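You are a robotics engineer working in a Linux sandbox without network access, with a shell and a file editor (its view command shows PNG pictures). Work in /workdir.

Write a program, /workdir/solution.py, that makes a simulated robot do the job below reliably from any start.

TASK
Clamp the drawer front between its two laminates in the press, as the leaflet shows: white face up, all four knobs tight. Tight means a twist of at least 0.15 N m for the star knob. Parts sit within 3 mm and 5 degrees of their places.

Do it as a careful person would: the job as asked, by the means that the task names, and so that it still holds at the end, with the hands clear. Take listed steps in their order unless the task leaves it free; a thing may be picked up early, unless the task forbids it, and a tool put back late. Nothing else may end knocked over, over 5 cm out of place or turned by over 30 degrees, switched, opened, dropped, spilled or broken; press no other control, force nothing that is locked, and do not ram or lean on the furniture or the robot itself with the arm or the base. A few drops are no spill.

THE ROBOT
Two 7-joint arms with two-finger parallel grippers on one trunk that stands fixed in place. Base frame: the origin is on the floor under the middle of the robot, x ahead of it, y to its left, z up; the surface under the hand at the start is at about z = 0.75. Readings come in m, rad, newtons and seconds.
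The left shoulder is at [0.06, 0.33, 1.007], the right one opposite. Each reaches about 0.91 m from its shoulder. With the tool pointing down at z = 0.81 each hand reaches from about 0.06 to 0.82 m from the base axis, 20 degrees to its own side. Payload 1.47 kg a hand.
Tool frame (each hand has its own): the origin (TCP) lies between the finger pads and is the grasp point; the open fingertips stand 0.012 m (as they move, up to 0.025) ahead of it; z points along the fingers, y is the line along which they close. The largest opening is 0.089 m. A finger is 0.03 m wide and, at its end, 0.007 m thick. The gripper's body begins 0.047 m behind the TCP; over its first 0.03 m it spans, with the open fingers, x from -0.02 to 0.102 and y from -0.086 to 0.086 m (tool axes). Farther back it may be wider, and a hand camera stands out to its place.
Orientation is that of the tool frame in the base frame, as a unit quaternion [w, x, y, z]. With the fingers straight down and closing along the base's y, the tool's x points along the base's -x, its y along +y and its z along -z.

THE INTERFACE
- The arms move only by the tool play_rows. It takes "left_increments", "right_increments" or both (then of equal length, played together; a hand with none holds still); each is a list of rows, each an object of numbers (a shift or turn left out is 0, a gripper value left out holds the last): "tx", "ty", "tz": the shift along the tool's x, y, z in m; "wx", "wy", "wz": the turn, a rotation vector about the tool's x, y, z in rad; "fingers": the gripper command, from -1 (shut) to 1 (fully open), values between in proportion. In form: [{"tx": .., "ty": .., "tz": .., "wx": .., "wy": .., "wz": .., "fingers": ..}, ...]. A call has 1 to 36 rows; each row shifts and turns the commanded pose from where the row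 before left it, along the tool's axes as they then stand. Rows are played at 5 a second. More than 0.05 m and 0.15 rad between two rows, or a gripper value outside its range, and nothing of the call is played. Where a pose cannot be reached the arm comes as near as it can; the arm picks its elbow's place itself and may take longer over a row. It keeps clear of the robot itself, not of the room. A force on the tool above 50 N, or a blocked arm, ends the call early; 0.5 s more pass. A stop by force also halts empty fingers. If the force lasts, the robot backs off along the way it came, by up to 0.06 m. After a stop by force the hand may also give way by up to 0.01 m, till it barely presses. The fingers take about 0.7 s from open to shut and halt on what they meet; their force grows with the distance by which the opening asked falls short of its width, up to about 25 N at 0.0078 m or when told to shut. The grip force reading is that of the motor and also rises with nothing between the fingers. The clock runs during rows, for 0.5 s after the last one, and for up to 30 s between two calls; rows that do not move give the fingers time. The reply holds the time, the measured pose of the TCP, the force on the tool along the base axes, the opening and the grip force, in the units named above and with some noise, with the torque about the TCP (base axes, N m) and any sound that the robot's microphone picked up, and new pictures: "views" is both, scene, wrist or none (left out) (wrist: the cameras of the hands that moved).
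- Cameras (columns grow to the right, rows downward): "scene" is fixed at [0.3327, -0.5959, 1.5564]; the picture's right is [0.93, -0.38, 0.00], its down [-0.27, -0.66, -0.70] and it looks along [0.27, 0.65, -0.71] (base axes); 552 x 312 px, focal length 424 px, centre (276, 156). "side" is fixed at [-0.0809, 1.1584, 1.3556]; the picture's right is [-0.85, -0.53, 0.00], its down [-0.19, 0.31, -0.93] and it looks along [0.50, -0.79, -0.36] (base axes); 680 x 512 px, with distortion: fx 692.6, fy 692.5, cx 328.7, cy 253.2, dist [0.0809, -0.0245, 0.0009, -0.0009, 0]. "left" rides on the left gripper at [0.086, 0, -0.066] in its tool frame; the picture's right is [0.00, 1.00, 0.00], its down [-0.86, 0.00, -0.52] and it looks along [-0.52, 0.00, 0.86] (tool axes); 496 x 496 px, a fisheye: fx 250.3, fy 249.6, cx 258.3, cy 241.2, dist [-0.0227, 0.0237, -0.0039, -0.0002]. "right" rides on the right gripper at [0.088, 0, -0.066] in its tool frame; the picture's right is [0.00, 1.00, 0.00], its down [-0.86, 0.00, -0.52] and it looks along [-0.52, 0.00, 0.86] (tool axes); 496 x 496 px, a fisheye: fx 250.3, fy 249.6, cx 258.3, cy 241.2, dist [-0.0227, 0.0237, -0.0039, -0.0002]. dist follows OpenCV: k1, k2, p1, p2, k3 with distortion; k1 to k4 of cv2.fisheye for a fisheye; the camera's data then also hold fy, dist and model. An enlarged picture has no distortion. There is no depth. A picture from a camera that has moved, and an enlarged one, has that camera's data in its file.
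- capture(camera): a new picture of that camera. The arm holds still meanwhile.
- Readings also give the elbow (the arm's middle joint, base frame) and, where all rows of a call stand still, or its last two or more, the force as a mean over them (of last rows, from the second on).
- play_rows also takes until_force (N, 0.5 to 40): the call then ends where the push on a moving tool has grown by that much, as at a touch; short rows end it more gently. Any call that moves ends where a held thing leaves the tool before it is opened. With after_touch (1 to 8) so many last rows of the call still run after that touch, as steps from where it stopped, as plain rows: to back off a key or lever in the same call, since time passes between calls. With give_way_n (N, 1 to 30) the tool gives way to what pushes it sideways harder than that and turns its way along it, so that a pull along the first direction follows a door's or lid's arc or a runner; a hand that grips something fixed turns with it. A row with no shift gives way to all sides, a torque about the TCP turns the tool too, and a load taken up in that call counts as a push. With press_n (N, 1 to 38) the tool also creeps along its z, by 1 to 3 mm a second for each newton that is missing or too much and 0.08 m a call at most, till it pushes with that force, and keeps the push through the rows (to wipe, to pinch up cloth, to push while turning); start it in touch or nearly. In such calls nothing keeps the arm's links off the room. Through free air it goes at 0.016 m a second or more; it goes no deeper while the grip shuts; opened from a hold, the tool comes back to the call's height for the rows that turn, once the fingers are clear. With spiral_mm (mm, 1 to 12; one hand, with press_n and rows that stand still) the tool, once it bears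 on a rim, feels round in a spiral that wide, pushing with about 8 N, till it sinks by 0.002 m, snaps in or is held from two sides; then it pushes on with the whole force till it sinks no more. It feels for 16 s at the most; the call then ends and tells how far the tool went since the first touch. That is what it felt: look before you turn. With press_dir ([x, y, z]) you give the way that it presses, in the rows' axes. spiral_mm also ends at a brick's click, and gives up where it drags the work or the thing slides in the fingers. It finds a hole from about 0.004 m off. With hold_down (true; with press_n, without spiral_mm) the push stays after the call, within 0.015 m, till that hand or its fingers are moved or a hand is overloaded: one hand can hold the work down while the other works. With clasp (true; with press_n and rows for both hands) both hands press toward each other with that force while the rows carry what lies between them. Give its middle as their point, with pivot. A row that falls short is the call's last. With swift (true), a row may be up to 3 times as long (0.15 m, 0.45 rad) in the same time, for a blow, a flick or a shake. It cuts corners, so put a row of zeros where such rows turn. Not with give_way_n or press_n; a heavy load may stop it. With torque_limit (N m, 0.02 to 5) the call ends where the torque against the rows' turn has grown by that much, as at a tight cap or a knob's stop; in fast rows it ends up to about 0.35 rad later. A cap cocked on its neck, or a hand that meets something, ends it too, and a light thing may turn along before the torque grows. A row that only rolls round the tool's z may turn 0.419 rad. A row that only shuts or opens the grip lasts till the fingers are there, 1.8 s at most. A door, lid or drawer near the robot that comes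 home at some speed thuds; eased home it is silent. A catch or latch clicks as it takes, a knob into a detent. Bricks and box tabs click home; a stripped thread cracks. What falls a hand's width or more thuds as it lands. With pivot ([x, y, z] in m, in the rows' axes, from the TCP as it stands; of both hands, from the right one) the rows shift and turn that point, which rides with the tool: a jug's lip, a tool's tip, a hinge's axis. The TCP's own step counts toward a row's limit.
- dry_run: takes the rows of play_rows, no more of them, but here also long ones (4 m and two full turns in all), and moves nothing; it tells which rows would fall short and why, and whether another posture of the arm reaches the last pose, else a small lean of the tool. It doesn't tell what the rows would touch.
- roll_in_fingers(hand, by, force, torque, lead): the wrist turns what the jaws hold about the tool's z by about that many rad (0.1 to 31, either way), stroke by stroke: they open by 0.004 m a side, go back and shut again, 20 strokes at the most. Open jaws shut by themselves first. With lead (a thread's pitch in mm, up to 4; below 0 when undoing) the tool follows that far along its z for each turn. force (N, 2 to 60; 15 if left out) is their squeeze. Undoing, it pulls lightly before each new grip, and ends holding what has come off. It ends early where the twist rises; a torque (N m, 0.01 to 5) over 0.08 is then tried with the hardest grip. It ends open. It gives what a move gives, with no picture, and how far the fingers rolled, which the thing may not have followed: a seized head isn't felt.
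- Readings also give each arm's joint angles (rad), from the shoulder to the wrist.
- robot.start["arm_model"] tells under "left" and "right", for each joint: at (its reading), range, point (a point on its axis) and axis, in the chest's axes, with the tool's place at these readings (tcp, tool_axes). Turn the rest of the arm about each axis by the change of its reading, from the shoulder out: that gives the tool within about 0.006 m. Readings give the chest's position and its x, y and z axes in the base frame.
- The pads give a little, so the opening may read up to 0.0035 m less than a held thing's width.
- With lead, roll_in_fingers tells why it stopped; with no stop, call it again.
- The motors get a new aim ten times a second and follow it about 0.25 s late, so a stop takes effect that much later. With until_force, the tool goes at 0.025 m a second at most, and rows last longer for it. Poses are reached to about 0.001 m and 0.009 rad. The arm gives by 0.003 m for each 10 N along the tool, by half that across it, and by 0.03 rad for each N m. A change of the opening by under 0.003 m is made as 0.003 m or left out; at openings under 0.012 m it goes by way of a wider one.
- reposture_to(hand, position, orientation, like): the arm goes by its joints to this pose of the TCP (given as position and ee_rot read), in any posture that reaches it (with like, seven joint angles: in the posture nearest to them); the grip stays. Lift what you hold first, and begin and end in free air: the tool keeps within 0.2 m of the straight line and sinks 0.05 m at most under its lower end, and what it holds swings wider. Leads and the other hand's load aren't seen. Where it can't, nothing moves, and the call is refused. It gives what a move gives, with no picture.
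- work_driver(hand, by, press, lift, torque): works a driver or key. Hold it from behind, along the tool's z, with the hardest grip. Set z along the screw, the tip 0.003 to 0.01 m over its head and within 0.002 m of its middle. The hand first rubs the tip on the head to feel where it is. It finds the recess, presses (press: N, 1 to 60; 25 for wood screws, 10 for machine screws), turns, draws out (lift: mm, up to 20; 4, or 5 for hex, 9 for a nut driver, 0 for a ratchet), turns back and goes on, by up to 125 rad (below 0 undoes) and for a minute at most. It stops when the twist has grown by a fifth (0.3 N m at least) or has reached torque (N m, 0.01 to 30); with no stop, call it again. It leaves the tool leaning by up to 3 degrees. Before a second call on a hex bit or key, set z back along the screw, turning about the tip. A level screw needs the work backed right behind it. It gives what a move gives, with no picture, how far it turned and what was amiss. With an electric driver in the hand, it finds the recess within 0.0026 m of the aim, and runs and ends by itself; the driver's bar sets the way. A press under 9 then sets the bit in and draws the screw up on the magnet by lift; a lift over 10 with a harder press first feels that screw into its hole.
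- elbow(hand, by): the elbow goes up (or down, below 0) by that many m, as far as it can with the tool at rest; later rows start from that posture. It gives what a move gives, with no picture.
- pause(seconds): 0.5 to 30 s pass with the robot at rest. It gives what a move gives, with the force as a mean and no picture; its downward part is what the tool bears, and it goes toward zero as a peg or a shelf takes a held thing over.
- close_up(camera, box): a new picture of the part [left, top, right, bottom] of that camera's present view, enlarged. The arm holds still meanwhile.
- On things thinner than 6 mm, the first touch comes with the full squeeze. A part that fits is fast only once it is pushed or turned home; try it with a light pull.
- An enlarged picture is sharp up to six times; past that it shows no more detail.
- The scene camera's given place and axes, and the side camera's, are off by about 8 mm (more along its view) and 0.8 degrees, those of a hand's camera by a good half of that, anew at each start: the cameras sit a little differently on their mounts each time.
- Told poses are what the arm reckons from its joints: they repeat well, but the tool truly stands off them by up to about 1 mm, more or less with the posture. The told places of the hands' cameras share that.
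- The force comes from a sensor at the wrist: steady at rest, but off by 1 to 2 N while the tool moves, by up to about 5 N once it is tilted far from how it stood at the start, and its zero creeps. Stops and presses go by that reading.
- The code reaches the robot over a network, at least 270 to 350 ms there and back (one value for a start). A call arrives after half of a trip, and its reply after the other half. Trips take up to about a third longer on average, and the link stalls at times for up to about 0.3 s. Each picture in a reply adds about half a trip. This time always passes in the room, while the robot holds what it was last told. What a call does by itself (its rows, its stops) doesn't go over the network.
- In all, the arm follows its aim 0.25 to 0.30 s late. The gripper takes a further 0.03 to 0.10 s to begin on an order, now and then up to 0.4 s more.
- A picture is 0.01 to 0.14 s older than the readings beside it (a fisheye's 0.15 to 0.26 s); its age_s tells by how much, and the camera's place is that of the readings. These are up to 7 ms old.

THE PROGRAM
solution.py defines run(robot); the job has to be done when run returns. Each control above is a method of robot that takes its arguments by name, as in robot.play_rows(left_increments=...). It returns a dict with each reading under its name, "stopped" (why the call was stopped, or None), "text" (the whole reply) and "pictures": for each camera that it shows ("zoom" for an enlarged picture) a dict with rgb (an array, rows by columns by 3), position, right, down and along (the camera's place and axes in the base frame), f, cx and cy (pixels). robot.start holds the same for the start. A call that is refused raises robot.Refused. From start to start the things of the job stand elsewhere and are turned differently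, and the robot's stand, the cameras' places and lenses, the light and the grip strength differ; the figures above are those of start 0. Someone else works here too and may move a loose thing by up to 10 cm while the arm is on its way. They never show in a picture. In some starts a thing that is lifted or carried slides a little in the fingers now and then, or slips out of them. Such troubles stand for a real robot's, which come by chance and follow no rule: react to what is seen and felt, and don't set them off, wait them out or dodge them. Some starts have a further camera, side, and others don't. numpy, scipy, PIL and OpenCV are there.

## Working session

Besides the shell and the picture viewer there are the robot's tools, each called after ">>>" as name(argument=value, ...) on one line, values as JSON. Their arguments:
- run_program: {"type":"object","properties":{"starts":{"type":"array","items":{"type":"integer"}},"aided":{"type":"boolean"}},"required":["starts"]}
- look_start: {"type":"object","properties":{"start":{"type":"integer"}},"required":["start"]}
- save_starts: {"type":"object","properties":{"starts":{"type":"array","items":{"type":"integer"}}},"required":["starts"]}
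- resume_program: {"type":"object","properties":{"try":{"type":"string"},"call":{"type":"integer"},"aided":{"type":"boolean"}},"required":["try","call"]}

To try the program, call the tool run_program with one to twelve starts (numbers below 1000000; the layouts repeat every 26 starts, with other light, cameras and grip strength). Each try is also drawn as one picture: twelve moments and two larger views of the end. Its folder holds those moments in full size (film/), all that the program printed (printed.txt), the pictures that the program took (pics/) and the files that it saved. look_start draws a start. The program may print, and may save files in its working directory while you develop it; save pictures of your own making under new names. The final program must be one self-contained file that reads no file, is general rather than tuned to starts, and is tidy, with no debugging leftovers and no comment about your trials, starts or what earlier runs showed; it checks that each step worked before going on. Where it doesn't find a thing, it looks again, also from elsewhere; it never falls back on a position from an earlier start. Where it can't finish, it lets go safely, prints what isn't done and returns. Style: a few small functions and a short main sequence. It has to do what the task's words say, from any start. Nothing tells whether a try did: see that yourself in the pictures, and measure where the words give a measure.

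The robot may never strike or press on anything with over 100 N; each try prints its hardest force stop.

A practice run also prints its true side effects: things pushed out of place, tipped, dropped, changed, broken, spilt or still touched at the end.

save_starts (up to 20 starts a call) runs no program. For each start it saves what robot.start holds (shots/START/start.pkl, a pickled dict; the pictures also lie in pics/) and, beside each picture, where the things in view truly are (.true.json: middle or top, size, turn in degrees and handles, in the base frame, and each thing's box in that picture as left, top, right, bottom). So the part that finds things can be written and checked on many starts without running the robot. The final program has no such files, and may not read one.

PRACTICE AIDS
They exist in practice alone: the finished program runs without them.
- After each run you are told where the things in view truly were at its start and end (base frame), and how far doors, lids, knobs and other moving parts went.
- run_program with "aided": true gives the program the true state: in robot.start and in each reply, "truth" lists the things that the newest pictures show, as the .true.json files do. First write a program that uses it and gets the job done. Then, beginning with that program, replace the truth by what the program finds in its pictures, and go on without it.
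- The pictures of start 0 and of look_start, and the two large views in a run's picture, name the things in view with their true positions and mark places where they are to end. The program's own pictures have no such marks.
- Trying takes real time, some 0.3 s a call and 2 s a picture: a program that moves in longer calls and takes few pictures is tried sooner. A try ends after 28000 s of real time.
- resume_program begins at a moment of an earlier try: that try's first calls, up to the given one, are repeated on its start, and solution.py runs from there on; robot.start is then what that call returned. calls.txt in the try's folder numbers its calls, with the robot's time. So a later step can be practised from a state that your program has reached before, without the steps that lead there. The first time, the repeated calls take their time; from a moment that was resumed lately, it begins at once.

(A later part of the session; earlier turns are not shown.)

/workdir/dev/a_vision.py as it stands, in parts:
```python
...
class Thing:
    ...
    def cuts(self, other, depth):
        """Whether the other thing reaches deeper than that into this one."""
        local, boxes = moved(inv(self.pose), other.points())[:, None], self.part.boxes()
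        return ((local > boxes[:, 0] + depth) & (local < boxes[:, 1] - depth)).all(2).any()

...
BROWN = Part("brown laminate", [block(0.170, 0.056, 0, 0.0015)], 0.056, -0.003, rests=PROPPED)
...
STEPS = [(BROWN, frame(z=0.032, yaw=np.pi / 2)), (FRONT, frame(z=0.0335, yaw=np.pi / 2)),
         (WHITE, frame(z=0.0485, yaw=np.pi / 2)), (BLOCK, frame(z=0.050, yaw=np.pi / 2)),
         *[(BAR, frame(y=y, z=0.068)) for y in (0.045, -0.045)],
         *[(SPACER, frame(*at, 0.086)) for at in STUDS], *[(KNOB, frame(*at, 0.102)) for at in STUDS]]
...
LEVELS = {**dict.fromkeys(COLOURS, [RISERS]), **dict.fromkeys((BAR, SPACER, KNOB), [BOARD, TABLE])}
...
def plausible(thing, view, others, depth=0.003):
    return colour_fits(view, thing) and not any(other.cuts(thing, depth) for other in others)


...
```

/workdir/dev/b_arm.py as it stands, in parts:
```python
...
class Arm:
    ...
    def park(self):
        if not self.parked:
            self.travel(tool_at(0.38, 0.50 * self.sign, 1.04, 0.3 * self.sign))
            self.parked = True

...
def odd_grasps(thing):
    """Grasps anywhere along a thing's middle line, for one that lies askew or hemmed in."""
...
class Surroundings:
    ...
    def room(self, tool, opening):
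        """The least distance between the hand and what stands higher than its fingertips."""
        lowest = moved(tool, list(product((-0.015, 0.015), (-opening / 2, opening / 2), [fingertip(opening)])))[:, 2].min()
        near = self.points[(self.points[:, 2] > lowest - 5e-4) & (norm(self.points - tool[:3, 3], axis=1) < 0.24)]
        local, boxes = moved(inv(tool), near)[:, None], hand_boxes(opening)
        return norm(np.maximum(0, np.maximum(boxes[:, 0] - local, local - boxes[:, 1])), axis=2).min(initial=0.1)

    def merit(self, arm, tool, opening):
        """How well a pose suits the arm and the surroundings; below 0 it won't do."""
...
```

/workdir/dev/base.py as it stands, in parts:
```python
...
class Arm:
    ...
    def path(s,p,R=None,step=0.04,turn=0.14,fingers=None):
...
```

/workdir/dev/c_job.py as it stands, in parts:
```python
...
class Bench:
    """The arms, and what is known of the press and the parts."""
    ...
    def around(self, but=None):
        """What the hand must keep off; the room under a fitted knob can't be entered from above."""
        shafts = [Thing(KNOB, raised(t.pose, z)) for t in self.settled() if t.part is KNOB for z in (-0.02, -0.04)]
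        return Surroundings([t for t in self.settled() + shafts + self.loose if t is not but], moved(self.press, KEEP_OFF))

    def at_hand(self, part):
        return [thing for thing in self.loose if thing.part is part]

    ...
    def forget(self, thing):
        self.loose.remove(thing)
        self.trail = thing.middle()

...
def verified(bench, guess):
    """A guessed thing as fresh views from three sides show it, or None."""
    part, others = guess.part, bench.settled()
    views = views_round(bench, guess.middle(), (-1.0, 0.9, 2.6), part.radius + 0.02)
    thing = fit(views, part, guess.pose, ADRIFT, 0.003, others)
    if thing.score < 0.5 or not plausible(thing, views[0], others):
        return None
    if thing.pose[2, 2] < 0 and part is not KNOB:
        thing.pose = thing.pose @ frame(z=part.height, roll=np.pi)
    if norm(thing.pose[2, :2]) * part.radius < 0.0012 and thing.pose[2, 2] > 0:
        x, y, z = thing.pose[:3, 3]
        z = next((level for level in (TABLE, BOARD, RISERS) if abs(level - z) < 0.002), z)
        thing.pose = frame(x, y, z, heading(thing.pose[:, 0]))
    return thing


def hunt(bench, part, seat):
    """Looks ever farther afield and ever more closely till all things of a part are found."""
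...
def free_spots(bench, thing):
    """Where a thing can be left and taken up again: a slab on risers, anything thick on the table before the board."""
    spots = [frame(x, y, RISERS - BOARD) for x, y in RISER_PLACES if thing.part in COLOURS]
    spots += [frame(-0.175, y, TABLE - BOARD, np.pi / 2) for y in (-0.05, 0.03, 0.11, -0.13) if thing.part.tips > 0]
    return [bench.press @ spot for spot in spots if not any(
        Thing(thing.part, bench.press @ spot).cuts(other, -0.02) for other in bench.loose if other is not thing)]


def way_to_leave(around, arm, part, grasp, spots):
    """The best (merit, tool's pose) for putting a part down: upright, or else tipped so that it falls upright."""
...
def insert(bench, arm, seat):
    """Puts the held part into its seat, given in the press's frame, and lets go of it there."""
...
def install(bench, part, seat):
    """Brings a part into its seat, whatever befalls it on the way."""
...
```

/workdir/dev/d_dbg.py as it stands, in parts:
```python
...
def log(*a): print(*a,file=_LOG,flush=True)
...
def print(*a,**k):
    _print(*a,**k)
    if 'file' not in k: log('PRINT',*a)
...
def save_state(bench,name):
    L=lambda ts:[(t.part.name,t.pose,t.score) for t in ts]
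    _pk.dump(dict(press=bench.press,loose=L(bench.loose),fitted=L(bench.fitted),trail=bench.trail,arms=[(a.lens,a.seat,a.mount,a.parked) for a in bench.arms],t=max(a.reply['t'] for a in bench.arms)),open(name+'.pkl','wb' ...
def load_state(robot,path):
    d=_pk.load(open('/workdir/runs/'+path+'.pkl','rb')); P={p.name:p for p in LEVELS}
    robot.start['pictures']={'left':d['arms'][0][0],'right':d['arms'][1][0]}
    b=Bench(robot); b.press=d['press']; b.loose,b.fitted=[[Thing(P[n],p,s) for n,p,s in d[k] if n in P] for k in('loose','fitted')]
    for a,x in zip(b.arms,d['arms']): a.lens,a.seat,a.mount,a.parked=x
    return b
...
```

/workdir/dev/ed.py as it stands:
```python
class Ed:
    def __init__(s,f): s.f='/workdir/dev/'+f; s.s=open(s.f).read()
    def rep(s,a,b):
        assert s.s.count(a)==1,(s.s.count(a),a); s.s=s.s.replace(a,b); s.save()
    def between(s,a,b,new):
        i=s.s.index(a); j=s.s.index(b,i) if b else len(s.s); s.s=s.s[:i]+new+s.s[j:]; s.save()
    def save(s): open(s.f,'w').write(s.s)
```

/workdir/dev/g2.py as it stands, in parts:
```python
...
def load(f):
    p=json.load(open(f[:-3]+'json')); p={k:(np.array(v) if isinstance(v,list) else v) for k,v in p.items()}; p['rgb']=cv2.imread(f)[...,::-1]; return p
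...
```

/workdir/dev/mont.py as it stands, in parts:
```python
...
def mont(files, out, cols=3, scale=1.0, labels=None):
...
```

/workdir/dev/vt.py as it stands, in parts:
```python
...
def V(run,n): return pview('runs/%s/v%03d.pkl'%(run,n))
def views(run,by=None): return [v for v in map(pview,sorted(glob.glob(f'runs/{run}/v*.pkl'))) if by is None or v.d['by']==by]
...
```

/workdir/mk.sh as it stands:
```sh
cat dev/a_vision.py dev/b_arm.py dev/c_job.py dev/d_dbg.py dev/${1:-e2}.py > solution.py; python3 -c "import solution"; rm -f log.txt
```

View /workdir/start0/pics/000_scene.png

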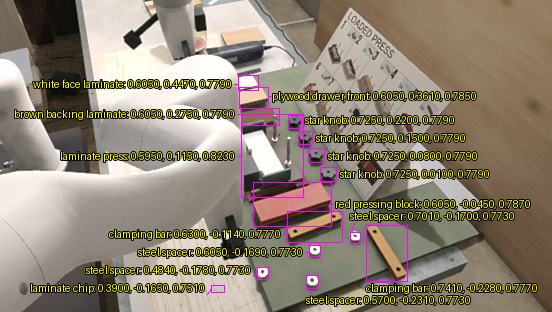

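View /workdir/runs/022_start2/film.png

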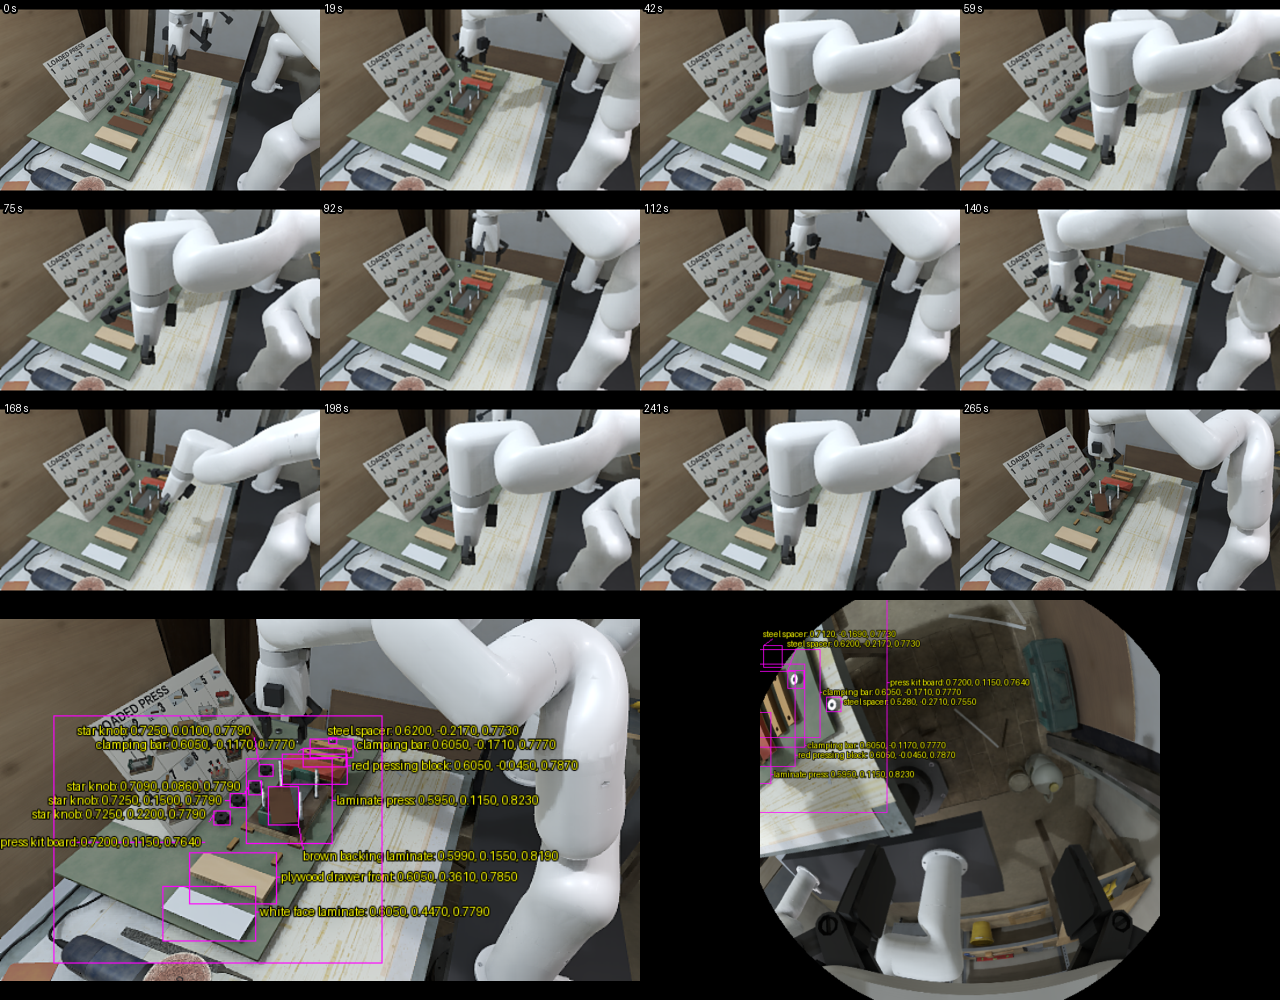

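```bash
cd /workdir && cat >> dev/d_dbg.py <<'E'
def auto_state(robot,runs):
    import glob
    t=robot.start['t']
    for r in runs:
        if any(abs(float(l.split()[1])-t)<0.06 for l in open('/workdir/runs/%s/calls.txt'%r) if l[:1].isdigit()):
            c=[(_pk.load(open(f,'rb'))['t'],f) for f in glob.glob('/workdir/runs/%s/s[0-9]*.pkl'%r)]
            f=max(x for x in c if x[0]<=t+0.1)[1]; log('STATE',f)
            b=load_state(robot,f[len('/workdir/runs/'):-4])
            for a in b.arms: a.parked=a.tool[2,3]>1.03 and abs(a.tool[1,3])>0.48
            return b
E
cat > dev/e10.py <<'E'
def run(robot):
    t0=_time.time()
    bench=auto_state(robot,['022_start2','022_start10','022_start0','022_start5','022_start7','022_start9','022_start11'])
    bench.forget(bench.at_hand(BROWN)[0])
    bench.trail=bench.arms[0].tool[:3,3]
    try:
        hunt(bench,*STEPS[0])
        for part,seat in STEPS[:1]: install(bench,part,seat)
    except (Unfinished,Setback) as e: print('UNFINISHED',e,len(bench.fitted)); save_state(bench,'end')
    for arm in bench.arms: arm.park()
    print('real %.0f'%(_time.time()-t0))
E
sh mk.sh e10; head -3 runs/022_start2/calls.txt
```

```text
1 1.4 s play_rows
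2 5.4 s reposture_to
3 7.9 s play_rows
```

>>> resume_program(try="022_start2", call=106, aided=true)

```text
start 2: the program ran to its end; ended at 355 s after 26 calls; force stops 0; side effects: none; picture: runs/023_start2/film.png
truly, at the start (base frame, m): brown backing laminate middle [0.605, 0.275, 0.779], turned 0.0 degrees; plywood drawer front middle [0.605, 0.361, 0.785], turned 0.0 degrees; white face laminate middle [0.605, 0.447, 0.779], turned 0.0 degrees; red pressing block middle [0.605, -0.045, 0.787], turned 0.0 degrees; clamping bar middle [0.605, -0.117, 0.777], turned 0.0 degrees; clamping bar middle [0.605, -0.171, 0.777], turned 0.0 degrees; steel spacer middle [0.528, -0.271, 0.755], turned 31.0 degrees; steel spacer middle [0.792, -0.196, 0.773], turned -163.0 degrees; steel spacer middle [0.62, -0.217, 0.773], turned 2.0 degrees; steel spacer middle [0.712, -0.169, 0.773], turned 151.0 degrees; star knob middle [0.725, 0.22, 0.779], turned -90.0 degrees; star knob middle [0.725, 0.15, 0.779], turned -90.0 degrees; star knob middle [0.709, 0.086, 0.779], turned 147.0 degrees; star knob middle [0.725, 0.01, 0.779], turned -90.0 degrees; laminate chip middle [0.39, -0.165, 0.751], turned -30.0 degrees; laminate press middle [0.595, 0.115, 0.823], turned -90.0 degrees
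truly, at the end (base frame, m): brown backing laminate middle [0.599, 0.155, 0.819], turned -57.0 degrees; plywood drawer front middle [0.605, 0.361, 0.785], turned 0.0 degrees; white face laminate middle [0.605, 0.447, 0.779], turned 0.0 degrees; red pressing block middle [0.605, -0.045, 0.787], turned 0.0 degrees; clamping bar middle [0.605, -0.117, 0.777], turned 0.0 degrees; clamping bar middle [0.605, -0.171, 0.777], turned 0.0 degrees; steel spacer middle [0.528, -0.271, 0.755], turned 31.0 degrees; steel spacer middle [0.792, -0.196, 0.773], turned -163.0 degrees; steel spacer middle [0.62, -0.217, 0.773], turned 2.0 degrees; steel spacer middle [0.712, -0.169, 0.773], turned 151.0 degrees; star knob middle [0.725, 0.22, 0.779], turned -90.0 degrees; star knob middle [0.725, 0.15, 0.779], turned -90.0 degrees; star knob middle [0.709, 0.086, 0.779], turned 147.0 degrees; star knob middle [0.725, 0.01, 0.779], turned -90.0 degrees; used sanding disc middle [0.535, 0.605, 0.851], turned -90.0 degrees; grinder pad middle [0.535, 0.605, 0.844], turned to 0.0 degrees (shut 0.0, open 360.0)
truly, parts that move: grinder pad turns from 0 (shut) to 360 (open) degrees: 0 at the start, 0 to 0 on the way, 0 at the end
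UNFINISHED no brown laminate can be taken 0
real 209
```

```bash
cd /workdir && cat runs/023_start2/log.txt; cat > dev/sv.py <<'E'
import sys; sys.path.insert(0,'dev')
from vt import *
run=sys.argv[1]; ns=[int(x) for x in sys.argv[3:]]
mont([(V(run,n).image**2).clip(0,255).astype(np.uint8)[...,::-1].copy() for n in ns],'v/m.png',min(len(ns),4),float(sys.argv[2]),['%s v%d'%(run,n) for n in ns])
E
ls runs/023_start2; python3 dev/sv.py 023_start2 0.7 1 2 3 4 5 6 7 8
```

```text
STATE /workdir/runs/022_start2/s0.pkl
   fit verified v1 brown laminate 0.49 [ 2.3 -0.3  0.4 -1.3  1.4  0.2] (0.5958 0.1168 0.8004 y90.2 p1.4 r-1.3) TRUE d[-3, -38, -18] yaw -57.0 tilt 12
   search hunt t284 v4 brown laminate [0.596 0.127 1.   ] []
   unfold left (np.float64(-0.3620052227793179), np.float64(0.00039510188389657586)) [0.223, 0.11, 0.148, 1.728, -0.016, 1.307, 0.012]
   unfold left (np.float64(-0.30194841448087784), np.float64(1.6403382935854562)) [0.192, 0.108, 0.117, 1.731, -0.014, 1.304, 1.651]
   search hunt t306 v7 brown laminate [0.596 0.127 1.   ] ['0.74(0.5992 0.1544 0.8185 y-56.8 p11.5 r1.5)TRUE d[0, -1, 0] yaw -57.0 tilt 12']
   fit verified v8 brown laminate 0.83 [-0.3 -0.3  0.3  0.2 -0.1  0. ] (0.5988 0.1544 0.8188 y-56.8 p11.4 r1.7) TRUE d[0, -1, 1] yaw -57.0 tilt 12
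NO PLAN brown laminate ['(0.5988 0.1544 0.8188 y-56.8 p11.4 r1.7)']
PRINT UNFINISHED no brown laminate can be taken 0
PRINT real 209
calls.txt
end.pkl
film
film.png
log.txt
pics
printed.txt
solution.py
v001.pkl
v002.pkl
v003.pkl
v004.pkl
v005.pkl
v006.pkl
v007.pkl
v008.pkl
v009.pkl
v010.pkl
```

View /workdir/v/m.png

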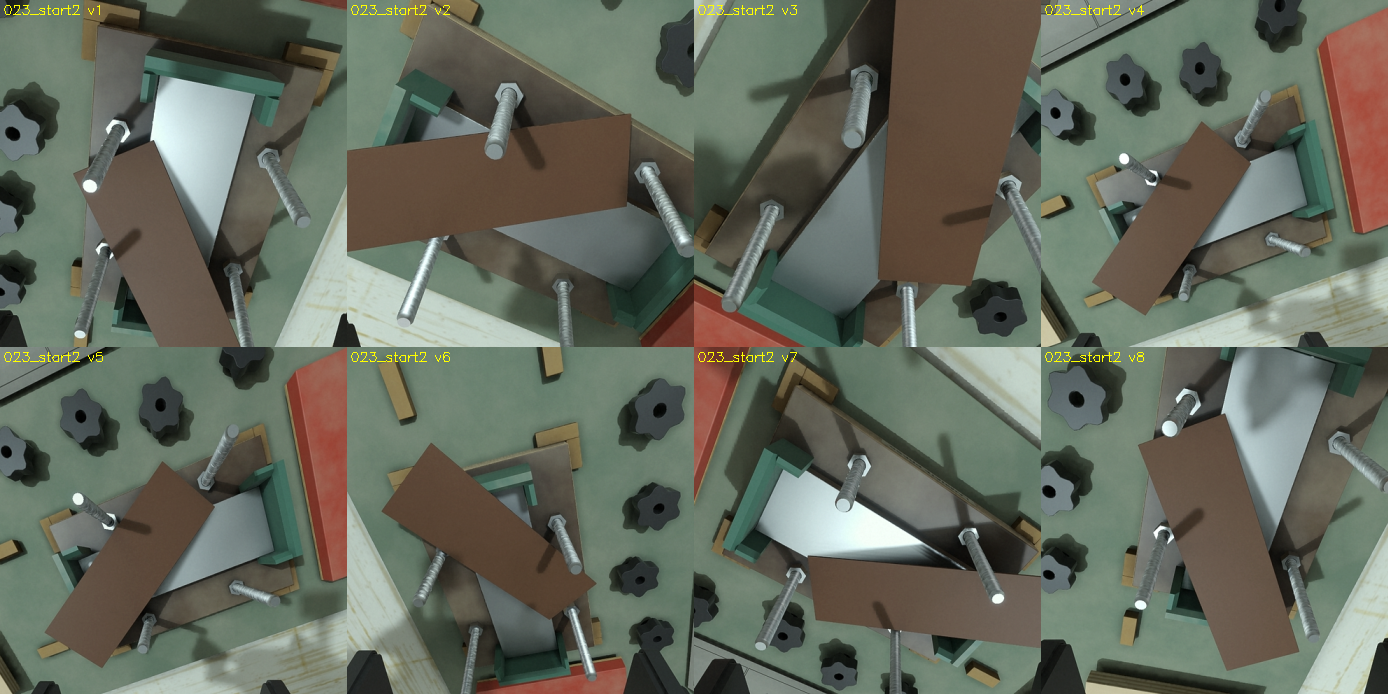

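```bash
cd /workdir && cat dev/p2.py | head -40; cat > dev/pl.py <<'E'
import sys,pickle,os,types; sys.path.insert(0,'dev')
src=''.join(open('dev/'+f).read() for f in('a_vision.py','b_arm.py','c_job.py')); exec(compile(src,'all','exec'))
np.set_printoptions(precision=4,suppress=True,linewidth=200)
def ps(T): return '(%.4f %.4f %.4f y%.1f p%.1f r%.1f)'%(*T[:3,3],*Rotation.from_matrix(T[:3,:3]).as_euler('ZYX',degrees=True))
def bench_of(path):
    d=pickle.load(open('runs/'+path+'.pkl','rb')); P={p.name:p for p in LEVELS}
    r=types.SimpleNamespace(start=pickle.load(open('shots/0/start.pkl','rb')))
    b=Bench(r); b.press=d['press']; b.loose,b.fitted=[[Thing(P[n],p,s) for n,p,s in d[k] if n in P] for k in('loose','fitted')]
    return b
E
cat > dev/p4.py <<'E'
exec(open('dev/pl.py').read())
b=bench_of('023_start2/end'); t=b.at_hand(BROWN)[0]; ar=b.around(but=t)
print(free_spots(b,t))
n=0
for arm,g in product(b.arms,list(odd_grasps(t))):
    tool=t.pose@g; m=ar.merit(arm,tool,0.069)
    if m>0:
        n+=1; print(arm.side,ps(tool),'%.2f'%m,ar.room(tool,0.054),way_to_leave(ar,arm,BROWN,g,free_spots(b,t))[0])
print(n)
E
OMP_NUM_THREADS=1 python3 dev/p4.py | tail -30
```

```text
from p1 import *
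import time
for s in map(int,sys.argv[1:]):
    b=mkbench(s); line=[]; t0=time.time()
    for part,seat in STEPS:
        for k in range(4):
            p=choose(b,part,seat)
            if p is None: line.append('FAIL '+part.name); break
            arm,thing,grasp,direct=p.arm,p.thing,p.grasp,p.direct
            tool=thing.pose@grasp; w=width_of(part,grasp)+GAP
            lean=np.degrees(np.arccos(min(1,-tool[2,2]))); rm=b.around(but=thing).room(tool,w)
            b.loose.remove(thing); sh=moved(inv(tool),thing.middle())[0]
            d='%s%s%s'%(thing.part.name[:3] if thing.pose[2,2]>0.9 else 'EDGE',arm.side[0].upper(),'/%d'%lean if lean>1 else '')+('(%.1f)'%(rm*1e3) if rm<0.005 else '')+('s%d'%(sh*1e3) if abs(sh)>0.0105 else '')
            if direct:
                m,turn=b.around().best_spin(arm,Thing(part,b.press@seat),grasp); rm=b.around().room(b.press@seat@turn@grasp,w)
                line.append(d+('[%.1f]'%(rm*1e3) if rm<0.005 else '')); b.fitted.append(Thing(part,seat)); break
            t=way_to_leave(b.around(),arm,part,grasp,free_spots(b,thing))[1]; P=t@inv(grasp); up=np.degrees(np.arccos(min(1,abs(P[2,2]))))
            line.append(d+'>'+('%d'%up if up>1 else '')); b.loose.append(Thing(part,P if up<1 else frame(*P[:2,3],TABLE)))
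    print(s,' '.join(line),'%.0fs'%(time.time()-t0),flush=True)
[]
left (0.5620 0.2098 0.8508 y122.9 p0.0 r178.3) 3.32 0.015384949662125683 -1.0
left (0.5621 0.2099 0.8468 y122.9 p0.0 r178.3) 3.07 0.003745215373092491 -1.0
left (0.6259 0.1122 0.8273 y122.9 p0.0 r178.3) 2.14 0.002174794106115256 -1.0
left (0.6259 0.1123 0.8233 y122.9 p0.0 r178.3) 2.14 0.0021747941061153117 -1.0
left (0.6350 0.0982 0.8239 y122.9 p0.0 r178.3) 2.29 0.0027675097102350596 -1.0
left (0.6351 0.0983 0.8199 y122.9 p0.0 r178.3) 2.29 0.0027675097102350596 -1.0
left (0.5620 0.2098 0.8508 y-57.1 p0.0 r-178.3) 3.47 0.015384949662125683 -1.0
left (0.5591 0.2142 0.8500 y-57.6 p-17.2 r-178.3) 3.14 0.007774147440844409 -1.0
left (0.5566 0.2183 0.8477 y-58.3 p-34.4 r-178.0) 2.78 0.011421668834927727 -1.0
left (0.5621 0.2099 0.8468 y-57.1 p0.0 r-178.3) 3.22 0.003745215373092491 -1.0
left (0.5599 0.2133 0.8462 y-57.6 p-17.2 r-178.3) 3.00 0.0043001378245606835 -1.0
left (0.5579 0.2164 0.8444 y-58.3 p-34.4 r-178.0) 2.78 0.007610334735990837 -1.0
left (0.5657 0.2043 0.8443 y-58.3 p-34.4 r-178.0) 1.43 0.0009584099057213628 -1.0
left (0.6259 0.1122 0.8273 y-57.1 p0.0 r-178.3) 2.84 0.004174794106115258 -1.0
left (0.6259 0.1123 0.8233 y-57.1 p0.0 r-178.3) 2.82 0.0041747941061153135 -1.0
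15
```

```bash
cd /workdir && python3 - <<'E'
import sys; sys.path.insert(0,'dev')
from ed import Ed
e=Ed('c_job.py')
e.rep(".cuts(other, -0.02) for",".cuts(other, -0.01) for")
e.rep("    if thing.score < 0.5 or not plausible(thing, views[0], others):","    if thing.score < (0.5 if part.round else 0.6) or not plausible(thing, views[0], others):")
E
OMP_NUM_THREADS=1 python3 dev/p4.py | tail -8; sh mk.sh e10; tail -1 runs/023_start2/calls.txt; grep -c . runs/023_start2/calls.txt
```

```text
left (0.5566 0.2183 0.8477 y-58.3 p-34.4 r-178.0) 2.78 0.011421668834927727 4.48263044053927
left (0.5621 0.2099 0.8468 y-57.1 p0.0 r-178.3) 3.22 0.003745215373092491 8.259293341515914
left (0.5599 0.2133 0.8462 y-57.6 p-17.2 r-178.3) 3.00 0.0043001378245606835 4.392855028574114
left (0.5579 0.2164 0.8444 y-58.3 p-34.4 r-178.0) 2.78 0.007610334735990837 4.482631462662706
left (0.5657 0.2043 0.8443 y-58.3 p-34.4 r-178.0) 1.43 0.0009584099057213628 4.4826988451809235
left (0.6259 0.1122 0.8273 y-57.1 p0.0 r-178.3) 2.84 0.004174794106115258 8.950653859128106
left (0.6259 0.1123 0.8233 y-57.1 p0.0 r-178.3) 2.82 0.0041747941061153135 8.261579892279856
15
132 355.3 s play_rows
132
```

>>> resume_program(try="022_start2", call=106, aided=true)

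```text
start 2: the program ran to its end; ended at 412 s after 52 calls; force stops 0; side effects: none; picture: runs/024_start2/film.png
truly, at the start (base frame, m): brown backing laminate middle [0.605, 0.275, 0.779], turned 0.0 degrees; plywood drawer front middle [0.605, 0.361, 0.785], turned 0.0 degrees; white face laminate middle [0.605, 0.447, 0.779], turned 0.0 degrees; red pressing block middle [0.605, -0.045, 0.787], turned 0.0 degrees; clamping bar middle [0.605, -0.117, 0.777], turned 0.0 degrees; clamping bar middle [0.605, -0.171, 0.777], turned 0.0 degrees; steel spacer middle [0.528, -0.271, 0.755], turned 31.0 degrees; steel spacer middle [0.792, -0.196, 0.773], turned -163.0 degrees; steel spacer middle [0.62, -0.217, 0.773], turned 2.0 degrees; steel spacer middle [0.712, -0.169, 0.773], turned 151.0 degrees; star knob middle [0.725, 0.22, 0.779], turned -90.0 degrees; star knob middle [0.725, 0.15, 0.779], turned -90.0 degrees; star knob middle [0.709, 0.086, 0.779], turned 147.0 degrees; star knob middle [0.725, 0.01, 0.779], turned -90.0 degrees; laminate chip middle [0.39, -0.165, 0.751], turned -30.0 degrees; laminate press middle [0.595, 0.115, 0.823], turned -90.0 degrees
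truly, at the end (base frame, m): brown backing laminate middle [0.595, 0.116, 0.801], turned -90.0 degrees; plywood drawer front middle [0.605, 0.361, 0.785], turned 0.0 degrees; white face laminate middle [0.605, 0.447, 0.779], turned 0.0 degrees; red pressing block middle [0.605, -0.045, 0.787], turned 0.0 degrees; clamping bar middle [0.605, -0.117, 0.777], turned 0.0 degrees; clamping bar middle [0.605, -0.171, 0.777], turned 0.0 degrees; steel spacer middle [0.528, -0.271, 0.755], turned 31.0 degrees; steel spacer middle [0.792, -0.196, 0.773], turned -163.0 degrees; steel spacer middle [0.62, -0.217, 0.773], turned 2.0 degrees; steel spacer middle [0.712, -0.169, 0.773], turned 151.0 degrees; star knob middle [0.725, 0.22, 0.779], turned -90.0 degrees; star knob middle [0.725, 0.15, 0.779], turned -90.0 degrees; star knob middle [0.709, 0.086, 0.779], turned 147.0 degrees; star knob middle [0.725, 0.01, 0.779], turned -90.0 degrees; used sanding disc middle [0.535, 0.605, 0.851], turned -90.0 degrees; grinder pad middle [0.535, 0.605, 0.844], turned to 0.0 degrees (shut 0.0, open 360.0)
truly, parts that move: grinder pad turns from 0 (shut) to 360 (open) degrees: 0 at the start, 0 to 0 on the way, 0 at the end
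real 286
```

```bash
cd /workdir && cat runs/024_start2/log.txt | cut -c1-220
```

```text
STATE /workdir/runs/022_start2/s0.pkl
   fit verified v1 brown laminate 0.48 [ 2.3 -0.3  0.2 -1.1  1.4  0.2] (0.5958 0.1168 0.8002 y90.2 p1.4 r-1.1) TRUE d[-3, -38, -18] yaw -57.0 tilt 12
   search hunt t284 v4 brown laminate [0.596 0.127 1.   ] []
   unfold left (np.float64(-0.3620052227793179), np.float64(0.00039510188389657586)) [0.195, 0.106, 0.18, 1.735, -0.024, 1.299, 0.019]
   unfold left (np.float64(-0.30194841448087784), np.float64(1.6403382935854562)) [0.166, 0.106, 0.147, 1.733, -0.017, 1.302, 1.656]
   search hunt t306 v7 brown laminate [0.596 0.127 1.   ] ['0.73(0.5992 0.1543 0.8185 y-56.8 p11.5 r1.6)TRUE d[0, -1, 0] yaw -57.0 tilt 12']
   fit verified v8 brown laminate 0.82 [-0.4 -0.2  0.3  0.1 -0.   0. ] (0.5988 0.1545 0.8188 y-56.8 p11.4 r1.7) TRUE d[0, -1, 1] yaw -57.0 tilt 12
PLAN t350 brown laminate [0.    0.    0.032] left (0.5988 0.1545 0.8188 y-56.8 p11.4 r1.7) tool (0.6258 0.1122 0.8272 y-57.1 p0.0 r-178.3) direct False True [-0.05   0.     0.008]
   fit look_again v11 brown laminate 0.80 [ 0.4  0.   0.   0.  -0.  -0. ] (0.5991 0.1542 0.8188 y-56.8 p11.4 r1.7) TRUE d[0, -1, 1] yaw -57.0 tilt 12
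   settle [-0.5 -0.7  0.6  0.1  0.1 -0. ] swing -0.63 spare 0.105 [0.054, 0.579, 0.4, 1.604, -0.286, 0.995, -0.449]
   lower pick left -0.6 xy [-1.3 -0.2] [0.1, 0.7, 0.0] 0.0688 
   settle [-0.1 -0.1  0.4 -0.1  0.1 -0. ] swing 0.09 spare 0.165 [-0.106, 0.476, 0.218, 1.904, -0.206, 0.579, 0.239]
   lower set_down left 3.7 xy [ 0.3 -0.4] [0.2, 0.8, 0.4] 0.056 stopped in row 11 (left hand): the force on the tool changed
SETDOWN t381 (0.6528 0.2744 0.8523 y0.0 p-11.5 r179.9)
PLAN t381 brown laminate [0.    0.    0.032] left (0.6055 0.2745 0.7780 y0.0 p0.0 r0.0) tool (0.6055 0.2745 0.7968 y0.0 p0.0 r180.0) direct True True [0.    0.    0.018]
   det look_again v12 brown laminate ['0.79(0.6064 0.2750 0.7780 y-0.6 TRUE d[1, 0, 0] yaw -1.0 tilt 0']
   settle [ 0.1 -0.2  0.1 -0.1 -0.3 -0.2] swing 0.09 spare 0.162 [-0.11, 0.436, 0.23, 1.881, -0.127, 0.843, 0.176]
   lower pick left -0.5 xy [ 0.  -0.6] [0.3, 0.8, -0.3] 0.0672 
   in_hand v13 brown laminate 0.80 [ 0.3  0.3  0.   0.1  0.1 -0. ] TRUE d[0, -1, 1] yaw -90.0 tilt 0
   fit sight_press v14 press without its bed 0.71 [ 0.   0.  -0.1  0.  -0.   0.1] (0.5955 0.1146 0.7679 y0.1 p-0.0 r0.0) 
   settle [-0.1  0.4  0.1 -0.   0.1 -0. ] swing -1.19 spare 0.131 [-0.049, 0.538, 0.508, 1.735, -0.304, 0.951, -0.991]
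   lower seat_by_feel left 5.5 xy [0.7 0.3] [0.8, 0.7, 0.3] 0.056 stopped in row 11 (left hand): the force on the tool changed
   fit confirm v15 brown laminate 0.79 [0.9 0.2 0.9 0.  0.5 0.2] (0.5957 0.1137 0.8009 y-89.8 p0.5 r0.0) TRUE d[1, -2, 1] yaw -90.0 tilt 0
FITTED 1 brown laminate t406
PRINT real 286
```

```bash
cd /workdir && sh mk.sh e9
```

```text
(no output)
```

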